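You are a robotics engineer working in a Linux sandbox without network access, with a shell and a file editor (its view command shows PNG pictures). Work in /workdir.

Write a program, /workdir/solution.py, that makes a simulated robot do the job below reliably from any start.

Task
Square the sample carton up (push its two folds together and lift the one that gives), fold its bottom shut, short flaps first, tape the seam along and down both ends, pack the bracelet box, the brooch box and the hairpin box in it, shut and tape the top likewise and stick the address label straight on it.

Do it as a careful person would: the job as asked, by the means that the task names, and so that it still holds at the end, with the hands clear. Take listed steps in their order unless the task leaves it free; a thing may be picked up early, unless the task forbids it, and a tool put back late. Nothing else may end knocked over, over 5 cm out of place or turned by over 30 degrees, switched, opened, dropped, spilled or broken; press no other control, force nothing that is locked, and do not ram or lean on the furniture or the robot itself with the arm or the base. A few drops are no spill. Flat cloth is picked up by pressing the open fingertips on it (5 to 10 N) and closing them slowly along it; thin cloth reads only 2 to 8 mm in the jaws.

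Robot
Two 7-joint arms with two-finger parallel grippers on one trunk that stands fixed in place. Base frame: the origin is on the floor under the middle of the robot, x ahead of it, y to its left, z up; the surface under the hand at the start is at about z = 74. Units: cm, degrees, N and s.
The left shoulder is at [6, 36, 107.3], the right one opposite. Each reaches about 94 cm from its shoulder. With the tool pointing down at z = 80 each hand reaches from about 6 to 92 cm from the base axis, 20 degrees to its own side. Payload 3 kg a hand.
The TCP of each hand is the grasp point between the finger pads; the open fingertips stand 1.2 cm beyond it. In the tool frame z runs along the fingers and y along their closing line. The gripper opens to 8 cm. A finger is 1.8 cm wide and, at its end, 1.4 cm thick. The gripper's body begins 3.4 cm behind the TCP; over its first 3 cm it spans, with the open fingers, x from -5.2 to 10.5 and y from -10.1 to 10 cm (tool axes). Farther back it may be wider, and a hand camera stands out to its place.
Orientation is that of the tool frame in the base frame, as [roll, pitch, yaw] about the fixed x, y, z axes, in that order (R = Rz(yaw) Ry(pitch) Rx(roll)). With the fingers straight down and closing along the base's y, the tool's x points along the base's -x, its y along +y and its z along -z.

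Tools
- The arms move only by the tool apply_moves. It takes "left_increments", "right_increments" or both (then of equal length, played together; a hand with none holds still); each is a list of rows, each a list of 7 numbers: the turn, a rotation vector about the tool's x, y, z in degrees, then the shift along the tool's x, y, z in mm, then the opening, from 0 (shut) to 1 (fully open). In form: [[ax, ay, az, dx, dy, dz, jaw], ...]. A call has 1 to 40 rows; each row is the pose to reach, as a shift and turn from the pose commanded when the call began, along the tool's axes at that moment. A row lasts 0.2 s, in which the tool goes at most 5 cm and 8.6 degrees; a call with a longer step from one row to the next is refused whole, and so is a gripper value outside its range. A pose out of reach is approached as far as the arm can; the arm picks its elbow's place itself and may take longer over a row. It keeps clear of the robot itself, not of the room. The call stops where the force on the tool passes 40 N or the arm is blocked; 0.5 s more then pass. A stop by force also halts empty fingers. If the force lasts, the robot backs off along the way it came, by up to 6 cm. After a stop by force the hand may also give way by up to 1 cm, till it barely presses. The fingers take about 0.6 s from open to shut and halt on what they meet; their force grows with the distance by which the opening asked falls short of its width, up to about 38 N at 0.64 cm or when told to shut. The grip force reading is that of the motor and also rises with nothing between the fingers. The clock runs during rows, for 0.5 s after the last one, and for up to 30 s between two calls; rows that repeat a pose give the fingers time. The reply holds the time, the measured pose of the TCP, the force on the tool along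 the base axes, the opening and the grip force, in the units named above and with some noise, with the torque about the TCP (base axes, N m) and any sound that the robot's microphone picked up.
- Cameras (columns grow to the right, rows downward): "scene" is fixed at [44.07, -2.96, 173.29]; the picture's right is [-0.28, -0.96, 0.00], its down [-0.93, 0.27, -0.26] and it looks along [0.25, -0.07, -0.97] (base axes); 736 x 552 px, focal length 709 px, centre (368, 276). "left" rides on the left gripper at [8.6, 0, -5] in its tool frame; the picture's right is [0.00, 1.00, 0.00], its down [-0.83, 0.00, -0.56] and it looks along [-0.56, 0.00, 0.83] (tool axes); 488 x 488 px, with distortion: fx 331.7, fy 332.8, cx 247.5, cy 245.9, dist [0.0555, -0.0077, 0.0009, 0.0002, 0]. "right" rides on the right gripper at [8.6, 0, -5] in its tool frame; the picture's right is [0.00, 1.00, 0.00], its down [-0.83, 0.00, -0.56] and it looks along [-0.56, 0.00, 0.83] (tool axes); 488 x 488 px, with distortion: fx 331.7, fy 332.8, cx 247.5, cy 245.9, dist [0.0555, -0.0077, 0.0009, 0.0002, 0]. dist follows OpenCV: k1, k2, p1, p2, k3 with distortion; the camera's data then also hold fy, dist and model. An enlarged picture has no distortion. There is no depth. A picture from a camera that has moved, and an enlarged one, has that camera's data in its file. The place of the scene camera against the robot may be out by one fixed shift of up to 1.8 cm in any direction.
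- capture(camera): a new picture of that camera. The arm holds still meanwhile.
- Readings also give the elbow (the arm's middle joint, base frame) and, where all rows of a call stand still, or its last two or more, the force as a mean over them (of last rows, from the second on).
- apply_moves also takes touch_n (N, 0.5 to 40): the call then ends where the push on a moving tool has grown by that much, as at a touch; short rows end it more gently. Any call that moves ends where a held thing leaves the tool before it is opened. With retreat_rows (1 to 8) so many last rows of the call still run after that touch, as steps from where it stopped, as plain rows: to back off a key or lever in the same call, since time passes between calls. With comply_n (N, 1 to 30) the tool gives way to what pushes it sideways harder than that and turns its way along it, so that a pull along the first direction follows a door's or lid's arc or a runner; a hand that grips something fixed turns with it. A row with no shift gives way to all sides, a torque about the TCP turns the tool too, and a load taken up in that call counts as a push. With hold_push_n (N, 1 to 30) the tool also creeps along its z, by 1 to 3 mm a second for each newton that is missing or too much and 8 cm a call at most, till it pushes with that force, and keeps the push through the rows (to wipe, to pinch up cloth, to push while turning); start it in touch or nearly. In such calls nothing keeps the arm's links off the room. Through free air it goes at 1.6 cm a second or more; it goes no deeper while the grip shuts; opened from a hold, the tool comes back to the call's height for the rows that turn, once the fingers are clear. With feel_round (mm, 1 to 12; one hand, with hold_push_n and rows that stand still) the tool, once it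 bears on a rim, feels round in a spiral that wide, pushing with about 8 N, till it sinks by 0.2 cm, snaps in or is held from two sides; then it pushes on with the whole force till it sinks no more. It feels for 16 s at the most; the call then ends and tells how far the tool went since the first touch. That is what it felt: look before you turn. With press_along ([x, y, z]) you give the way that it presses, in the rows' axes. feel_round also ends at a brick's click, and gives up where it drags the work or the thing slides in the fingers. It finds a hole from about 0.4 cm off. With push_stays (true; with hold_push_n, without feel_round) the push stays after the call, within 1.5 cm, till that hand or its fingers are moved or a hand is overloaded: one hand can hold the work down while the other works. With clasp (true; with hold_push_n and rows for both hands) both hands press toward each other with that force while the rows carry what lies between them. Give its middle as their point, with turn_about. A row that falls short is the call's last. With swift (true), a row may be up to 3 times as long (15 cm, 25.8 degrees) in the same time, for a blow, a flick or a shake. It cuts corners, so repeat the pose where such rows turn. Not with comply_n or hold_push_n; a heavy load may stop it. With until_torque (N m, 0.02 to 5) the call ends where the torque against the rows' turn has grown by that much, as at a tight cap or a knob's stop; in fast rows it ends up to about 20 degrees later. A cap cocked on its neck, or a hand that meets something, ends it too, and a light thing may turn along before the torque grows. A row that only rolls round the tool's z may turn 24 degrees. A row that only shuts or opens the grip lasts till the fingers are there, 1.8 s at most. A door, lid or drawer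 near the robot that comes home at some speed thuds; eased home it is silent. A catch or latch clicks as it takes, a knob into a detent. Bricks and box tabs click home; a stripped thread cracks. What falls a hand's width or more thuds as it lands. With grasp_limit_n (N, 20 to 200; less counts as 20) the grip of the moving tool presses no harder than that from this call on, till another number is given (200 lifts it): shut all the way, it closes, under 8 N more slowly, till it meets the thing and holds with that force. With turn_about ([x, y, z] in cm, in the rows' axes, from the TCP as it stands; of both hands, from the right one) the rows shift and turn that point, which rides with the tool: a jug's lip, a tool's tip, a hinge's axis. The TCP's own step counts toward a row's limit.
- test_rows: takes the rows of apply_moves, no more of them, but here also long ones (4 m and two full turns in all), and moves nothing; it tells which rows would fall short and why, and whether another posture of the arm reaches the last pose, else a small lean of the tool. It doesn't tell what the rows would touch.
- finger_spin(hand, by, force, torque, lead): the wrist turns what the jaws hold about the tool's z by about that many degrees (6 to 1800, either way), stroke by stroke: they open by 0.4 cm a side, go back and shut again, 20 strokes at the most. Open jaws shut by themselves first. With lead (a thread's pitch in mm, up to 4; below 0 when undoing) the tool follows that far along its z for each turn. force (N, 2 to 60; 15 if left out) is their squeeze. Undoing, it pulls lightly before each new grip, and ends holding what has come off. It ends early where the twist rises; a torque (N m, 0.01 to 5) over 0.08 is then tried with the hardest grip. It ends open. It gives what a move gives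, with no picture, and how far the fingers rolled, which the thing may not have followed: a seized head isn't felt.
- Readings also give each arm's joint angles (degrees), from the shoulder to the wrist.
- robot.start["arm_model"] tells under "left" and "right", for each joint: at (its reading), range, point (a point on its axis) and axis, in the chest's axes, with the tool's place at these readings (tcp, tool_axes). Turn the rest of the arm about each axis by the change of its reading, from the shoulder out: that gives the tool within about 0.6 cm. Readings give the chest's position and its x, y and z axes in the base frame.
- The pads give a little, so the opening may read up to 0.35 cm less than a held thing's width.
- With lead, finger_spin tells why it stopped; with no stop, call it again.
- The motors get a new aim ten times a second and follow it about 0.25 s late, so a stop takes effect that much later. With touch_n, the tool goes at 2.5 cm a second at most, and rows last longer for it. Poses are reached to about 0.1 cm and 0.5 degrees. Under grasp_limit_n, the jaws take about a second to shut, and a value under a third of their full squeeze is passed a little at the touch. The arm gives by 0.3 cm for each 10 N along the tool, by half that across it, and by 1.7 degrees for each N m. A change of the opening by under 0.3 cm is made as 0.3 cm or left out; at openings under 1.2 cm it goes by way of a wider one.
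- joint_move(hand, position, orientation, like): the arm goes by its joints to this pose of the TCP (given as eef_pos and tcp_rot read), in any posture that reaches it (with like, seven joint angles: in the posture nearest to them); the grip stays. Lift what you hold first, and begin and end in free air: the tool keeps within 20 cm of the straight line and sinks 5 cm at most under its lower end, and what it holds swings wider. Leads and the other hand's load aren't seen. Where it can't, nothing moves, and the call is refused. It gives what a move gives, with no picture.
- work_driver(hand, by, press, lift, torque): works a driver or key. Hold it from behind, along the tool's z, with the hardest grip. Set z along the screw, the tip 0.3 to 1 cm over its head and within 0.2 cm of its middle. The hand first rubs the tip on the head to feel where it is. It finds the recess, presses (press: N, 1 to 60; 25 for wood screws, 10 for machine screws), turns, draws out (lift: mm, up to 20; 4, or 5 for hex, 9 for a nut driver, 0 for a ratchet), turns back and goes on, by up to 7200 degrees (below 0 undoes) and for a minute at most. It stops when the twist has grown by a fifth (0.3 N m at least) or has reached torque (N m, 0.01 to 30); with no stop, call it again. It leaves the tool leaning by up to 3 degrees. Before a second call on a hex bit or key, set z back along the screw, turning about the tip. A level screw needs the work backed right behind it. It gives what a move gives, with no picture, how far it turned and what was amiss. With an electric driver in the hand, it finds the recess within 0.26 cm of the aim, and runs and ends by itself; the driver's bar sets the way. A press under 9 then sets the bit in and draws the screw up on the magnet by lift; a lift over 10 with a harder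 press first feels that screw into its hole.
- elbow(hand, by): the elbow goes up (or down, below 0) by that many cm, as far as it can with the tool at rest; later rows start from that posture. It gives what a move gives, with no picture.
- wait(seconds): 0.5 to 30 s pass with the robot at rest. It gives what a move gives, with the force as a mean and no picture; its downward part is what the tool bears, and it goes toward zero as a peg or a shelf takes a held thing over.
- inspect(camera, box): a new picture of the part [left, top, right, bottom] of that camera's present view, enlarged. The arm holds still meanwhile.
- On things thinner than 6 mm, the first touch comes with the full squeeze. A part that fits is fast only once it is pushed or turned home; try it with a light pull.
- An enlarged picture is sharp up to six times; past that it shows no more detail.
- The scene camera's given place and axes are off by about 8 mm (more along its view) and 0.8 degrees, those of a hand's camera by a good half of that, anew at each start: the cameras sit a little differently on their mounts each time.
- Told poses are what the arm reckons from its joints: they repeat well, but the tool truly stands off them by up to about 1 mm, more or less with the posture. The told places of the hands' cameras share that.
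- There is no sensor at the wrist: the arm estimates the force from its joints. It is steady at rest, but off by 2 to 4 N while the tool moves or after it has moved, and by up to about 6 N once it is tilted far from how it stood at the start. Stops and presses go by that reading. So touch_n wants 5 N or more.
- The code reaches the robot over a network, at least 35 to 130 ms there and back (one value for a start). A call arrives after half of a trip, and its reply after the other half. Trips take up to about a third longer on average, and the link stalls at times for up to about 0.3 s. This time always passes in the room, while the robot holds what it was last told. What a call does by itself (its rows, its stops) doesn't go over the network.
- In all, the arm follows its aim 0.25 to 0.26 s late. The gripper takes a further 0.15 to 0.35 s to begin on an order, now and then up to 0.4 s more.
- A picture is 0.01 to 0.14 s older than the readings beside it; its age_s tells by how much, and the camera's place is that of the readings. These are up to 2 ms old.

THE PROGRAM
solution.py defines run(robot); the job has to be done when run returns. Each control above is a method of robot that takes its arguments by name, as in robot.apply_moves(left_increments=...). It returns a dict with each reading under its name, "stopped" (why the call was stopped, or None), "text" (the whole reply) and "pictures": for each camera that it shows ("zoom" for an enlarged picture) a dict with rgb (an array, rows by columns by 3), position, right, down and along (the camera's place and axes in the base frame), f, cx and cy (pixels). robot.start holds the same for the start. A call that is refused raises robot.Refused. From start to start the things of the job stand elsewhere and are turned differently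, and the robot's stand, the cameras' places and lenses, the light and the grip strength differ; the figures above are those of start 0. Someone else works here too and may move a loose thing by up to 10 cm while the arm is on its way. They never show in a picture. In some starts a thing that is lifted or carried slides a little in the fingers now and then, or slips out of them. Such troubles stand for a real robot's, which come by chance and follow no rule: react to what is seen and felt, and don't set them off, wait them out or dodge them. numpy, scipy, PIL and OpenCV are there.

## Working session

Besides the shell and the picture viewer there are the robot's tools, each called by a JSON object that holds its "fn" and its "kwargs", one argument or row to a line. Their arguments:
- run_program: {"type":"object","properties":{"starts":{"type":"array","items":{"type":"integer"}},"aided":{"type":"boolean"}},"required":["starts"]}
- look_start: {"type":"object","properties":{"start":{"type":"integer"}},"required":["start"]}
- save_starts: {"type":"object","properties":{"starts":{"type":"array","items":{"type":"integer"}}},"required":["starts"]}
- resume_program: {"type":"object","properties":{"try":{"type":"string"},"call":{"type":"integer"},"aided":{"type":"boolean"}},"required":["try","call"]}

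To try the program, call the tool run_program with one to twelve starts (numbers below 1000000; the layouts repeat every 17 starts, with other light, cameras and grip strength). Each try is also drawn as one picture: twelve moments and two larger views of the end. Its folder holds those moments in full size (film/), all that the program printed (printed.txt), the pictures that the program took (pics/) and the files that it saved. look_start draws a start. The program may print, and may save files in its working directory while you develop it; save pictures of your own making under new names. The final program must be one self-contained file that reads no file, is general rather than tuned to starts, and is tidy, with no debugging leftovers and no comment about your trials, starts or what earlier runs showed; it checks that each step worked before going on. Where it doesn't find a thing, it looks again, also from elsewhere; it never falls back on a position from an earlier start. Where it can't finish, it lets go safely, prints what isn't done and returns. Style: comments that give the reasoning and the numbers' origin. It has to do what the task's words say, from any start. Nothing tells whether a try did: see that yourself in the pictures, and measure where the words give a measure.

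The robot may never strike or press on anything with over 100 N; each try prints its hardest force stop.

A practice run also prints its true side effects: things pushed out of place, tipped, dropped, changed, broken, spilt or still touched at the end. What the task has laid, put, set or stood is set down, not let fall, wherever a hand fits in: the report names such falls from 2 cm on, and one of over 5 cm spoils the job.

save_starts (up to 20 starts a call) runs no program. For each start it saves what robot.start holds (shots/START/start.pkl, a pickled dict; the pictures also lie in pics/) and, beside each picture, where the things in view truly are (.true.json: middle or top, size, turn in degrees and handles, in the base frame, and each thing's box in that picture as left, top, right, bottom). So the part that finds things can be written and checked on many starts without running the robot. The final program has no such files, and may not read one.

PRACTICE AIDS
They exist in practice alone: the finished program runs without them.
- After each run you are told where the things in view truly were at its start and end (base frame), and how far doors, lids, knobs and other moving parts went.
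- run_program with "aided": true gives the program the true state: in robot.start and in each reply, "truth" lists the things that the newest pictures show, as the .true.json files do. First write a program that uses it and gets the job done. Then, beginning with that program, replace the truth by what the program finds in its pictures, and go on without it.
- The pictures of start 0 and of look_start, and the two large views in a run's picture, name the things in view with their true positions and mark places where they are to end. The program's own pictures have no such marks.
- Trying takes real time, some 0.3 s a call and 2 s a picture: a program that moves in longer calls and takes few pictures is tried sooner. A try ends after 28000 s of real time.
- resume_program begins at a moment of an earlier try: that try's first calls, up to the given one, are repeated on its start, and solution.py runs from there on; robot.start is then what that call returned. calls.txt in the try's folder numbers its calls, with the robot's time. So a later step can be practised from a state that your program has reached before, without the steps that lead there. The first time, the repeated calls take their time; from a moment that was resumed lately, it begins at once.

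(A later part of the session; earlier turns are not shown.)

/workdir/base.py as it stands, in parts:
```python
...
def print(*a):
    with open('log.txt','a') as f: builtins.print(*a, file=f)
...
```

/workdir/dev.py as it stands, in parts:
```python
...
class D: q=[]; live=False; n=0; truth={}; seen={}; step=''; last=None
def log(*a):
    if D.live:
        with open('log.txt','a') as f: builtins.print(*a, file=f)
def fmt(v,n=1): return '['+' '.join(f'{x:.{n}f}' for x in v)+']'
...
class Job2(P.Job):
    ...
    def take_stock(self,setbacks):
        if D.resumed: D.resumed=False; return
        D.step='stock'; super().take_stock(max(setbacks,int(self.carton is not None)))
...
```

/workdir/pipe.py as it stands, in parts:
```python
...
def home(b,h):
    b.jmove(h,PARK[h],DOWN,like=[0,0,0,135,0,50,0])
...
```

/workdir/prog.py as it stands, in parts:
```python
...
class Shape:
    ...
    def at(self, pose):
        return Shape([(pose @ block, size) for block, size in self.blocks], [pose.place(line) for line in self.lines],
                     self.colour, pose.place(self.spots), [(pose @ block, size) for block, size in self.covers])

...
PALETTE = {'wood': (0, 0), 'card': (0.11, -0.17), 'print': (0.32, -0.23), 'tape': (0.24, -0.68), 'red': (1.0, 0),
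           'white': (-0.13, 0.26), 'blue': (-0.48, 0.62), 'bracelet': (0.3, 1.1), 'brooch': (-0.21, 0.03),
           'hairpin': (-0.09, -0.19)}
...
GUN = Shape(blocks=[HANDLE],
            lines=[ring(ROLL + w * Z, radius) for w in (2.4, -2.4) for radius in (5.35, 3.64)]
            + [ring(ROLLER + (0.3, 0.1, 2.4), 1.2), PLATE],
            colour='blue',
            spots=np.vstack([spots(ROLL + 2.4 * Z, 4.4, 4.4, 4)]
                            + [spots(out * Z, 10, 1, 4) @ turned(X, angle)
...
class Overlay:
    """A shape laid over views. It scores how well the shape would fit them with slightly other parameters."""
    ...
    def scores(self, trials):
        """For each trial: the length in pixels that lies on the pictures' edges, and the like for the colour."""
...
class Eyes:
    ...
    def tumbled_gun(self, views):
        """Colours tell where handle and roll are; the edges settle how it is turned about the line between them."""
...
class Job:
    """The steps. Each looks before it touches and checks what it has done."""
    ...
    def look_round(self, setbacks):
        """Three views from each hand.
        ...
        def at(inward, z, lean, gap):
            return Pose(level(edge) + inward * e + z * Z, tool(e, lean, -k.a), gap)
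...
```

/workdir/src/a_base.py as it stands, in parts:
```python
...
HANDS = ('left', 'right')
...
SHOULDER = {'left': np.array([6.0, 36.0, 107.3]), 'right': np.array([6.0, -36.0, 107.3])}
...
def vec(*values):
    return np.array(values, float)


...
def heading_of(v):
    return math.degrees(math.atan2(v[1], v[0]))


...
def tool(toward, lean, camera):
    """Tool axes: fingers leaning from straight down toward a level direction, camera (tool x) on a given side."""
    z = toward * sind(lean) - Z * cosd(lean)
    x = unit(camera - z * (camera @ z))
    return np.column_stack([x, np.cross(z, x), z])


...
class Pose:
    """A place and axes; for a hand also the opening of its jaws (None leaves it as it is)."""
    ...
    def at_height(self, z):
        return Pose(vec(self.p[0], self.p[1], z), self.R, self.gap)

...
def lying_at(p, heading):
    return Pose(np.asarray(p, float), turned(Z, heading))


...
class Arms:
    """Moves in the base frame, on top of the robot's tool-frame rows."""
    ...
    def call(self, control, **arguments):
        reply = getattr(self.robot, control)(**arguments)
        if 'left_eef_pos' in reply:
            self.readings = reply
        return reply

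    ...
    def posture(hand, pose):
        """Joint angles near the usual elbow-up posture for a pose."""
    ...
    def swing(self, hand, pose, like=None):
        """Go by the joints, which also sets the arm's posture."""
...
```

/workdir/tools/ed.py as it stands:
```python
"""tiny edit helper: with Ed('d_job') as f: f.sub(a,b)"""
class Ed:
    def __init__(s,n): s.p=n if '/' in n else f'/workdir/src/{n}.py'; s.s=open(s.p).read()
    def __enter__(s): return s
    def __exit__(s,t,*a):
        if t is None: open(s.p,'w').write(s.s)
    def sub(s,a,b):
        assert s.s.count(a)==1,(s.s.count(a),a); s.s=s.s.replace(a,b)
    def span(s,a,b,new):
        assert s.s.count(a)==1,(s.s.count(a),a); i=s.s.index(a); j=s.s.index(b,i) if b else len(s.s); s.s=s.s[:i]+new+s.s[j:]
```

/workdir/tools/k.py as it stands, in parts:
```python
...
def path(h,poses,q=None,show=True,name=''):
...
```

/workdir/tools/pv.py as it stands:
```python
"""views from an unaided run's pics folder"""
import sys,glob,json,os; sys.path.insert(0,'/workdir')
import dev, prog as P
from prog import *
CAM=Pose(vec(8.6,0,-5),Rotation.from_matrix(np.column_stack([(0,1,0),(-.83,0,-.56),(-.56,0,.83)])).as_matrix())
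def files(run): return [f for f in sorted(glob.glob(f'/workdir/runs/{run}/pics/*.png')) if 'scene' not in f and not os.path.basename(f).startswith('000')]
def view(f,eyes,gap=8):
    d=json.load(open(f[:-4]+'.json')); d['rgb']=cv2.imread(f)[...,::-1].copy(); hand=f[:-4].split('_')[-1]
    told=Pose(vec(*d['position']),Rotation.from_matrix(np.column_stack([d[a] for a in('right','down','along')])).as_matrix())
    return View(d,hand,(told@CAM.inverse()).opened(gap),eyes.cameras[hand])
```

```bash
cd /workdir; for f in runs/1{00,03,04,13,18}_start*/log.txt; do awk -v f=$f '/^STEP/{s=$3} /SETBACK/{s="stock"} /REFUSED/{print s, substr(f,6,12), $1; print "   before:", substr(prev,1,150); getline; print "   after: ", substr($0,1,150); getline;  print "   after: ", substr($0,1,150)} /^#[0-9]/{prev=$0}' $f; done > /tmp/ref.txt; grep -v "^ " /tmp/ref.txt | awk '{print $1}' | sort | uniq -c; grep -A3 "^tape_seam" /tmp/ref.txt | head -40; echo; grep -E "^#(20[5-9]|21[0-3]) " runs/118_start147/log.txt | cut -c1-160;  grep -E "^#(42[0-6]) " runs/118_start147/log.txt | cut -c1-160
```

```text
      2 pack
     28 spread_long_flaps
      1 tape_seam
tape_seam 103_start131 #318
   before: #316 j R[66.1 -29.4 104.0] F[-0 0 -1] w8.0 q[4 11 2 108 -0 60 -116] el137 
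   after:  #318 j R[45.0 -45.0 104.0] F[1 -1 -2] w8.0 q[-14 -24 1 148 1 56 -13] el139 
   after:  #319 j R[73.2 -59.2 104.1] F[0 0 -2] w8.0 q[-84 63 84 99 -59 52 -190] el121 

#205 a L[50.6 -8.3 92.9] F[0 2 5] w3.4 
#206 a L[50.6 -8.3 92.8] F[-1 3 12] w3.4 
#207 a R[50.6 -23.6 100.4] F[3 2 0] w8.0 
#208 a R[50.5 -23.6 107.2] F[1 2 -0] w8.0 
#209 j R[63.8 -30.2 107.2] F[-1 0 -2] w8.0 q[7 6 -2 111 0 63 -116] el138 
#211 j R[73.5 -60.3 104.1] F[1 2 -0] w8.0 q[-78 42 68 103 -57 39 -152] el129 
#212 a R[73.5 -60.2 94.7] F[2 1 0] w4.8 
#213 a R[73.5 -60.2 87.8] F[1 3 2] w4.8 
#420 a R[50.6 -23.9 93.0] F[2 2 -0] w8.0 
#421 a R[50.6 -23.8 104.0] F[1 1 0] w8.0 
#422 j R[63.8 -30.6 104.0] F[-2 1 -0] w8.0 q[3 7 3 114 -0 59 -115] el138 
#424 j R[73.6 -60.2 104.0] F[-0 2 0] w8.0 q[-77 42 68 103 -57 39 -152] el129 
#425 a R[73.7 -60.2 94.8] F[1 1 0] w4.8 
#426 a R[73.7 -60.2 87.8] F[1 2 2] w4.8 
```

```bash
cd /workdir; PYTHONPATH=tools python3 - <<'E'
from ed import Ed
with Ed('c_eyes') as f:
    f.sub("""        self.rgb = cv2.remap(picture['rgb'], *maps, cv2.INTER_CUBIC, borderMode=cv2.BORDER_REPLICATE).astype(np.float32)
""","""        rgb = cv2.remap(picture['rgb'], *maps, cv2.INTER_CUBIC, borderMode=cv2.BORDER_REPLICATE).astype(np.float32)
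""")
    f.sub("np.log(self.rgb + 8)","np.log(rgb + 8)")
    f.sub("""        return np.argmin([((tint - colour) ** 2) @ (1, 0.4) for colour in PALETTE.values()], axis=0)
""","""        return np.uint8(np.argmin([((tint - colour) ** 2) @ (1, 0.4) for colour in PALETTE.values()], axis=0))
""")
    f.sub("""        if (blur, colour) not in self.cue_maps:
""","""        if (blur, colour) not in self.cue_maps:
            # A map takes 3 MB, so only the latest few for this colour are kept.
            self.cue_maps = dict([(key, cues) for key, cues in self.cue_maps.items() if key[1] == colour][-3:])
""")
    f.sub("""            wood, card = ((np.abs(tints - tints[:, None] - PALETTE[colour]) < slack).all(axis=2)
""","""            wood, card = ((np.abs(tints - (tints + np.float32(PALETTE[colour]))[:, None]) < slack).all(axis=2)
""")
E
grep -n "\.rgb" src/*.py dev.py | head; python3 /tmp/mem.py
cat > solution.py <<'E'
import sys; sys.path.insert(0,'/workdir')
import dev
from dev import *
def run(robot):
    D.live=True
    arms=Arms(robot); home=arms.pose('right'); q0=list(robot.start['right_joint angles']); rnd=np.random.default_rng(1)
    def ok(pose,like=None):
        try: arms.swing('right',pose,like); return True
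        except robot.Refused: return False
    def back():
        if np.linalg.norm(arms.pose('right').p-home.p)>.5 and not ok(home,q0):
            log('!! no way back'); ok(arms.PARK['right']); ok(home,q0)
    for i in range(14):
        s=0 if i==0 else .15
        gun=lying_at(vec(68.61,-58.79,76.9)+s*rnd.normal(size=3)*(1,1,0),-14.77+3*s*rnd.normal())
        pose=(gun@Pose(vec(5.3,0,-.15),tool(X,29,X))).at_height(104); b=heading_of(pose.p-SHOULDER['right'])
        like=[b-50,45,38,120,-90,10,b-120-gun.heading]
        r=ok(pose,like); log('RES',i,'direct',r,fmt(pose.p,2),round(gun.heading,2)); back()
        if not r:
            r=ok(pose,like); log('RES   again',r); back()
            for dz in (2,4,8): r=ok(pose+dz*Z,like); log('RES   up',dz,r); back()
            r=ok(pose+(-5*X),like); log('RES   near',r); back()
            r=ok(pose) and ok(pose,like); log('RES   usual first',r); back()
            r=ok(arms.PARK['right'].at_height(104)) and ok(pose,like); log('RES   park',r); back()
            r=ok(pose,[b-40,45,38,120,-90,25,b-120-gun.heading]); log('RES   like2',r); back()
E
```

```text
base 96.636
  calibrate now 33 peak 168 maps 0 t 3.2 rss 280
  find_table now 35 peak 98 maps 0 t 0.2 rss 280
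  gun now 89 peak 106 maps 19 t 1.5 rss 280
  label now 81 peak 112 maps 16 t 1.0 rss 280
  leaflet now 86 peak 102 maps 18 t 1.2 rss 280
  likeliest now 103 peak 121 maps 24 t 4.0 rss 280
  box now 89 peak 126 maps 19 t 0.6 rss 280
  box now 98 peak 115 maps 22 t 0.7 rss 280
  box now 95 peak 121 maps 21 t 0.9 rss 280
first lyi [75.2 -28.8] h-98.6 sk2  [ 68.61 -58.79  76.9 ] -14.77004244282745
  find_table now 69 peak 134 maps 0 t 0.4 rss 300
  fallen_gun now 184 peak 247 maps 40 t 11.7 rss 368
  label now 164 peak 201 maps 33 t 1.6 rss 368
  leaflet now 192 peak 211 maps 43 t 1.7 rss 368
  likeliest now 129 peak 254 maps 21 t 65.3 rss 412
  fallen_box now 167 peak 184 maps 34 t 1.9 rss 412
  fallen_box now 167 peak 185 maps 34 t 2.3 rss 412
  fallen_box now 161 peak 184 maps 32 t 2.3 rss 412
second bot [54.5 -14.1] h-57.7 sk87 l97 r97 n53 f54 [ 68.64 -58.84  76.9 ] -14.619310043884827 {'bracelet': array([49.6 , 22.01, 75.6 ]), 'brooch': array([63.92, 19.91, 75.8 ]), 'hairpin': array([73.83, 14.45, 75.5 ])}
```

{"fn": "resume_program", "kwargs": {
  "try": "123_start164",
  "call": 175,
  "aided": true
}}

```text
start 164: the program ran to its end; ended at 521 s after 28 calls; force stops 0; side effects: sample carton back bottom is still touched; sample carton front bottom is still touched; picture: runs/124_start164/film.png
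truly, at the start (base frame, cm): sample carton middle [76.6, -21.5, 74.2], turned -99.0 degrees; bracelet box middle [74.1, -0.4, 75.6], turned -32.0 degrees; sample carton inside top [72.4, -20.9, 81.8], turned -99.0 degrees; brooch box middle [62.7, -3.1, 75.8], turned 94.0 degrees; hairpin box middle [73.9, 14.4, 75.5], turned -169.0 degrees; address label middle [88.4, 9.3, 81.5], turned -98.0 degrees; sample carton back bottom flap middle [65.8, -35.1, 75.1], turned to 0.0 degrees (shut 90.0, open 0.0); sample carton back wall middle [74.3, -36.4, 75.1], turned to 178.0 degrees (shut 90.0, open 0.0); sample carton front bottom flap middle [68.0, -20.2, 74.2], turned to 0.0 degrees (shut 90.0, open 0.0); sample carton left bottom flap middle [69.0, -16.8, 74.8], turned to 0.0 degrees (shut 90.0, open 0.0); sample carton back top flap middle [82.8, -37.7, 75.1], turned to 0.0 degrees (shut 90.0, open 0.0); sample carton left wall middle [77.1, -18.1, 74.8], turned to 2.0 degrees (shut 90.0, open 0.0); label feeder middle [91.0, 8.9, 77.7], turned -98.0 degrees; blue tape gun middle [78.1, -59.6, 76.9], turned -15.0 degrees; sample carton front top flap middle [85.1, -22.8, 74.2], turned to 0.0 degrees (shut 90.0, open 0.0); sample carton left top flap middle [85.2, -19.3, 74.8], turned to 0.0 degrees (shut 90.0, open 0.0)
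truly, at the end (base frame, cm): sample carton middle [48.5, -18.9, 86.4], turned -58.0 degrees; bracelet box middle [49.6, 22.0, 75.6], turned -90.0 degrees; sample carton inside top [55.0, -14.8, 90.6], turned -58.0 degrees; brooch box middle [63.9, 19.9, 75.8], turned -180.0 degrees; hairpin box middle [73.9, 14.4, 75.5], turned -169.0 degrees; address label middle [88.4, 9.3, 81.5], turned -98.0 degrees; sample carton left bottom flap middle [51.1, -8.9, 90.4], turned to 96.1 degrees (shut 90.0, open 0.0); sample carton left wall middle [49.2, -5.6, 86.4], turned to 87.4 degrees (shut 90.0, open 0.0); sample carton front bottom flap middle [51.8, -16.9, 91.2], turned to 90.5 degrees (shut 90.0, open 0.0); sample carton back bottom flap middle [58.7, -13.3, 91.2], turned to 90.5 degrees (shut 90.0, open 0.0); sample carton back wall middle [61.9, -11.3, 86.4], turned to 92.6 degrees (shut 90.0, open 0.0); sample carton left top flap middle [49.2, -5.6, 78.2], turned to -0.8 degrees (shut 90.0, open 0.0); sample carton right bottom flap middle [59.3, -21.3, 90.2], turned to 99.2 degrees (shut 90.0, open 0.0); sample carton front top flap middle [48.5, -18.9, 77.8], turned to -0.2 degrees (shut 90.0, open 0.0); sample carton back top flap middle [61.8, -11.3, 77.8], turned to 1.9 degrees (shut 90.0, open 0.0); sample carton right wall middle [61.2, -24.5, 86.4], turned to 87.4 degrees (shut 90.0, open 0.0)
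truly, parts that move: sample carton back bottom flap turns from 90 (shut) to 0 (open) degrees: 0 at the start, -7.4 to 90.5 on the way, 90.5 at the end; sample carton back wall turns from 90 (shut) to 0 (open) degrees: 178 at the start, 72.4 to 178 on the way, 92.6 at the end; sample carton front bottom flap turns from 90 (shut) to 0 (open) degrees: 0 at the start, -0.7 to 90.5 on the way, 90.5 at the end; sample carton left bottom flap turns from 90 (shut) to 0 (open) degrees: 0 at the start, 0 to 143.6 on the way, 96.1 at the end; sample carton back top flap turns from 90 (shut) to 0 (open) degrees: 0 at the start, 0 to 3.1 on the way, 1.9 at the end; sample carton left wall turns from 90 (shut) to 0 (open) degrees: 2 at the start, 2 to 107.6 on the way, 87.4 at the end; sample carton front top flap turns from 90 (shut) to 0 (open) degrees: 0 at the start, -1.4 to 1.9 on the way, -0.2 at the end; sample carton left top flap turns from 90 (shut) to 0 (open) degrees: 0 at the start, -0.9 to 0 on the way, -0.8 at the end
```

```bash
cd /workdir; grep -E "RES|REFUS|!!" runs/124_start164/log.txt | head -50; head -4 runs/124_start164/log.txt; sed -n 160,182p runs/123_start164/calls.txt | tr '\n' ';'; cat runs/123_start164/pics/208_right.json
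```

```text
RES 0 direct True [73.73 -60.14 104.00] -14.77
RES 1 direct True [73.88 -60.05 104.00] -14.51
RES 2 direct True [73.80 -60.08 104.00] -14.52
RES 3 direct True [73.63 -60.14 104.00] -14.5
RES 4 direct True [73.74 -60.20 104.00] -14.89
RES 5 direct True [73.75 -60.14 104.00] -14.32
RES 6 direct True [73.32 -60.44 104.00] -14.96
RES 7 direct True [73.75 -60.15 104.00] -15.27
RES 8 direct True [73.69 -59.81 104.00] -14.47
RES 9 direct True [73.66 -60.38 104.00] -14.72
RES 10 direct True [73.54 -60.28 104.00] -15.2
RES 11 direct True [73.71 -60.15 104.00] -15.0
RES 12 direct True [73.82 -60.04 104.00] -15.14
RES 13 direct True [73.83 -60.26 104.00] -15.25
#1 j R[73.8 -60.1 104.0] F[1 -0 0] w7.9 q[-77 42 67 102 -58 39 -151] el129 
RES 0 direct True [73.73 -60.14 104.00] -14.77
#2 j R[64.3 -30.6 107.2] F[2 -1 0] w7.9 q[6 7 -1 110 0 64 -116] el138 
#3 j R[73.9 -60.1 104.0] F[2 0 1] w7.9 q[-77 43 68 102 -58 39 -152] el128 
160 392.5 s apply_moves;161 399.3 s apply_moves;162 400.3 s apply_moves;163 408.8 s wait;164 411.8 s apply_moves;165 412.8 s apply_moves;166 415.6 s joint_move;167 417.6 s apply_moves;168 417.7 s capture;169 419.0 s apply_moves;170 422.9 s apply_moves;171 424.2 s apply_moves;172 425.6 s apply_moves;173 426.8 s apply_moves;174 429.1 s joint_move;175 429.2 s capture;176 432.9 s joint_move;177 436.1 s apply_moves;178 437.5 s apply_moves;179 438.9 s apply_moves;180 440.6 s apply_moves;181 441.7 s apply_moves;182 443.5 s joint_move;{"position": [68.8, -38.09, 112.12], "right": [-0.8527, -0.5225, 0.0021], "down": [-0.4301, 0.7041, 0.5649], "along": [-0.2967, 0.4808, -0.8251], "f": 331.7, "cx": 247.5, "cy": 245.9, "fy": 332.8, "dist": [0.0555, -0.0077, 0.0009, 0.0002, 0], "model": "radial", "age_s": 0.055}
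```

```bash
cd /workdir; cat > /tmp/r164b.py <<'E'
import sys; sys.path.insert(0,'/workdir/tools')
from pv import *
fs=files('123_start164')
class R: Refused=type('Refused',(Exception,),{}); start={h+k:v for h in HANDS for k,v in(('_eef_pos',[0,0,0]),('_tcp_rot',[0,0,0]),('_gripper_width',8))}
job=Job(R); e=job.eyes
job.look_round=lambda s:[view(f,e) for f in (fs[8:20] if s else fs[:6])]
job.take_stock(0); print(job.gun.p,job.gun.angles)
job.take_stock(1); print([f[-13:] for f in fs[8:20]]); print(job.gun.p,job.gun.angles)
V=job.look_round(1)
for g in (e.gun(V),e.tumbled_gun(V)):
    o=Overlay(V,lambda v:GUN.at(g),np.zeros(1),.08); print(g.p,g.angles,o.scores(np.zeros((1,1)))[0]/o.length,o.length)
E
python3 /tmp/r164b.py; sed -n 20,66p runs/123_start164/calls.txt | tr '\n' ';'
```

```text
[ 68.61 -58.79  76.9 ] [  0.     0.   -14.77]
['/040_left.png', '041_right.png', '/046_left.png', '047_right.png', '/050_left.png', '051_right.png', '/055_left.png', '056_right.png', '/060_left.png', '061_right.png', '/065_left.png', '066_right.png']
[ 68.61 -58.82  76.9 ] [  0.    0.  -14.7]
[ 68.62 -58.84  76.9 ] [  0.     0.   -14.65] [0.66 0.21] 5186.39523326025
[ 68.61 -58.82  76.9 ] [  0.    0.  -14.7] [0.66 0.21] 5190.274115229629
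20 37.2 s capture;21 41.7 s apply_moves;22 44.2 s apply_moves;23 53.2 s apply_moves;24 55.0 s apply_moves;25 56.4 s apply_moves;26 58.6 s apply_moves;27 60.4 s apply_moves;28 61.1 s apply_moves;29 64.4 s joint_move;30 67.0 s joint_move;31 68.2 s apply_moves;32 68.3 s capture;33 68.4 s capture;34 73.7 s joint_move;35 79.0 s joint_move;36 79.1 s capture;37 79.2 s capture;38 81.2 s joint_move;39 83.2 s joint_move;40 83.3 s capture;41 83.3 s capture;42 86.0 s joint_move;43 88.1 s joint_move;44 88.2 s capture;45 88.3 s capture;46 91.1 s joint_move;47 94.4 s joint_move;48 94.5 s capture;49 94.6 s capture;50 96.5 s joint_move;51 98.5 s joint_move;52 98.6 s capture;53 98.7 s capture;54 133.6 s joint_move;55 135.5 s joint_move;56 137.6 s apply_moves;57 139.5 s apply_moves;58 139.6 s capture;59 141.5 s apply_moves;60 141.5 s capture;61 146.0 s apply_moves;62 148.8 s apply_moves;63 157.0 s apply_moves;64 157.8 s apply_moves;65 160.5 s apply_moves;66 162.7 s apply_moves;
```

```bash
cd /workdir; cat > solution.py <<'E'
import sys; sys.path.insert(0,'/workdir')
import dev
from dev import *
def run(robot):
    D.live=True
    arms=Arms(robot); home=arms.pose('right'); q0=list(robot.start['right_joint angles']); rnd=np.random.default_rng(2)
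    def ok(pose,like=None):
        try: arms.swing('right',pose,like); return True
        except robot.Refused: return False
    def back():
        if np.linalg.norm(arms.pose('right').p-home.p)>.5 and not ok(home,q0):
            log('!! no way back'); ok(arms.PARK['right']); ok(home,q0)
    for i in range(110):
        if i%2: gun=lying_at(vec(68.61,-58.79,76.9)+.1*rnd.normal(size=3)*(1,1,0),-14.77+.3*rnd.normal())
        else: gun=lying_at(vec(rnd.uniform(48,70),rnd.uniform(-76,-50),76.9),rnd.uniform(-22,25))
        pose=(gun@Pose(vec(5.3,0,-.15),tool(X,29,X))).at_height(104); b=heading_of(pose.p-SHOULDER['right'])
        like=[b-50,45,38,120,-90,10,b-120-gun.heading]
        r=ok(pose,like); log('RES',i,'direct',r,fmt(pose.p,2),round(gun.heading,2),fmt(arms.readings['right_joint angles'],0)); back()
        if not r:
            r=ok(pose,like); log('RES   again',r); back()
            for dz in (0.3,4,8): r=ok(pose+dz*Z,like); log('RES   up',dz,r); back()
            r=ok(pose+(-5*X),like); log('RES   near',r); back()
            r=ok(pose) and ok(pose,like); log('RES   usual first',r); back()
            r=ok(arms.PARK['right'].at_height(104)) and ok(pose,like); log('RES   park',r); back()
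            r=ok(pose,[b-40,45,38,120,-90,25,b-120-gun.heading]); log('RES   like2',r); back()
E
```

```text
(no output)
```

{"fn": "resume_program", "kwargs": {
  "try": "123_start164",
  "call": 175,
  "aided": true
}}

```text
start 164: the program ran to its end; ended at 1282 s after 239 calls; force stops 0; side effects: sample carton back bottom is still touched; sample carton front bottom is still touched; picture: runs/125_start164/film.png
truly, at the start (base frame, cm): sample carton middle [76.6, -21.5, 74.2], turned -99.0 degrees; bracelet box middle [74.1, -0.4, 75.6], turned -32.0 degrees; sample carton inside top [72.4, -20.9, 81.8], turned -99.0 degrees; brooch box middle [62.7, -3.1, 75.8], turned 94.0 degrees; hairpin box middle [73.9, 14.4, 75.5], turned -169.0 degrees; address label middle [88.4, 9.3, 81.5], turned -98.0 degrees; sample carton back bottom flap middle [65.8, -35.1, 75.1], turned to 0.0 degrees (shut 90.0, open 0.0); sample carton back wall middle [74.3, -36.4, 75.1], turned to 178.0 degrees (shut 90.0, open 0.0); sample carton front bottom flap middle [68.0, -20.2, 74.2], turned to 0.0 degrees (shut 90.0, open 0.0); sample carton left bottom flap middle [69.0, -16.8, 74.8], turned to 0.0 degrees (shut 90.0, open 0.0); sample carton back top flap middle [82.8, -37.7, 75.1], turned to 0.0 degrees (shut 90.0, open 0.0); sample carton left wall middle [77.1, -18.1, 74.8], turned to 2.0 degrees (shut 90.0, open 0.0); label feeder middle [91.0, 8.9, 77.7], turned -98.0 degrees; blue tape gun middle [78.1, -59.6, 76.9], turned -15.0 degrees; sample carton front top flap middle [85.1, -22.8, 74.2], turned to 0.0 degrees (shut 90.0, open 0.0); sample carton left top flap middle [85.2, -19.3, 74.8], turned to 0.0 degrees (shut 90.0, open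 0.0)
truly, at the end (base frame, cm): sample carton middle [48.6, -18.9, 86.4], turned -58.0 degrees; bracelet box middle [49.6, 22.0, 75.6], turned -90.0 degrees; sample carton inside top [55.1, -14.8, 90.6], turned -58.0 degrees; brooch box middle [63.9, 19.9, 75.8], turned -180.0 degrees; hairpin box middle [73.9, 14.4, 75.5], turned -169.0 degrees; address label middle [88.4, 9.3, 81.5], turned -98.0 degrees; sample carton left bottom flap middle [51.2, -8.9, 90.7], turned to 92.0 degrees (shut 90.0, open 0.0); sample carton left wall middle [49.3, -5.6, 86.4], turned to 87.4 degrees (shut 90.0, open 0.0); sample carton front bottom flap middle [51.8, -16.9, 91.2], turned to 90.4 degrees (shut 90.0, open 0.0); sample carton back bottom flap middle [58.7, -13.3, 91.2], turned to 90.5 degrees (shut 90.0, open 0.0); sample carton back wall middle [61.9, -11.3, 86.4], turned to 92.6 degrees (shut 90.0, open 0.0); sample carton left top flap middle [49.3, -5.6, 78.2], turned to -0.7 degrees (shut 90.0, open 0.0); sample carton right bottom flap middle [59.3, -21.3, 90.2], turned to 99.0 degrees (shut 90.0, open 0.0); sample carton front top flap middle [48.6, -18.9, 77.8], turned to -0.1 degrees (shut 90.0, open 0.0); sample carton back top flap middle [61.8, -11.3, 77.8], turned to 1.2 degrees (shut 90.0, open 0.0); sample carton right wall middle [61.2, -24.5, 86.4], turned to 87.4 degrees (shut 90.0, open 0.0)
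truly, parts that move: sample carton back bottom flap turns from 90 (shut) to 0 (open) degrees: 0 at the start, 0 to 90.5 on the way, 90.5 at the end; sample carton back wall turns from 90 (shut) to 0 (open) degrees: 178 at the start, 92.6 to 178 on the way, 92.6 at the end; sample carton front bottom flap turns from 90 (shut) to 0 (open) degrees: 0 at the start, 0 to 90.5 on the way, 90.4 at the end; sample carton left bottom flap turns from 90 (shut) to 0 (open) degrees: 0 at the start, 0 to 97.5 on the way, 92 at the end; sample carton back top flap turns from 90 (shut) to 0 (open) degrees: 0 at the start, 0 to 2.1 on the way, 1.2 at the end; sample carton left wall turns from 90 (shut) to 0 (open) degrees: 2 at the start, 2 to 87.4 on the way, 87.4 at the end; sample carton front top flap turns from 90 (shut) to 0 (open) degrees: 0 at the start, -0.4 to 0.3 on the way, -0.1 at the end; sample carton left top flap turns from 90 (shut) to 0 (open) degrees: 0 at the start, -0.9 to 0 on the way, -0.7 at the end
```

```bash
cd /workdir; grep -c "direct True" runs/125_start164/log.txt; grep -E "direct False|RES   |!!" runs/125_start164/log.txt | head -70; grep "direct True" runs/125_start164/log.txt | awk '$2%2==1{print $9,$10,$11,$12,$13,$14,$15}' | sort | uniq -c | sort -rn | head -20
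```

```text
109
!! no way back
RES 49 direct False [73.77 -60.08 104.00] -14.46 [5 6 -0 110 0 63 -117]
RES   again True
RES   up 0.3 True
RES   up 4 True
RES   up 8 True
RES   near True
RES   usual first True
RES   park True
RES   like2 True
      5 [-78 42 68 103 -58 39 -152]
      5 [-77 42 67 102 -57 39 -151]
      4 [-77 42 68 102 -58 39 -152]
      3 [-77 42 68 103 -57 39 -152]
      3 [-77 42 68 102 -57 39 -152]
      3 [-77 42 67 103 -57 39 -151]
      3 [-77 42 67 102 -58 39 -151]
      2 [-78 43 68 103 -58 39 -152]
      2 [-78 43 68 102 -58 39 -152]
      2 [-77 42 68 103 -58 39 -152]
      2 [-77 42 68 103 -58 39 -151]
      2 [-77 42 68 102 -58 40 -152]
      2 [-77 42 68 102 -58 39 -151]
      2 [-77 42 67 103 -57 39 -152]
      1 [-78 43 68 102 -58 40 -152]
      1 [-78 42 68 103 -57 39 -153]
      1 [-78 42 68 103 -57 39 -152]
      1 [-78 42 68 102 -58 39 -152]
      1 [-78 42 68 102 -57 39 -152]
      1 [-78 42 67 103 -58 39 -152]
```

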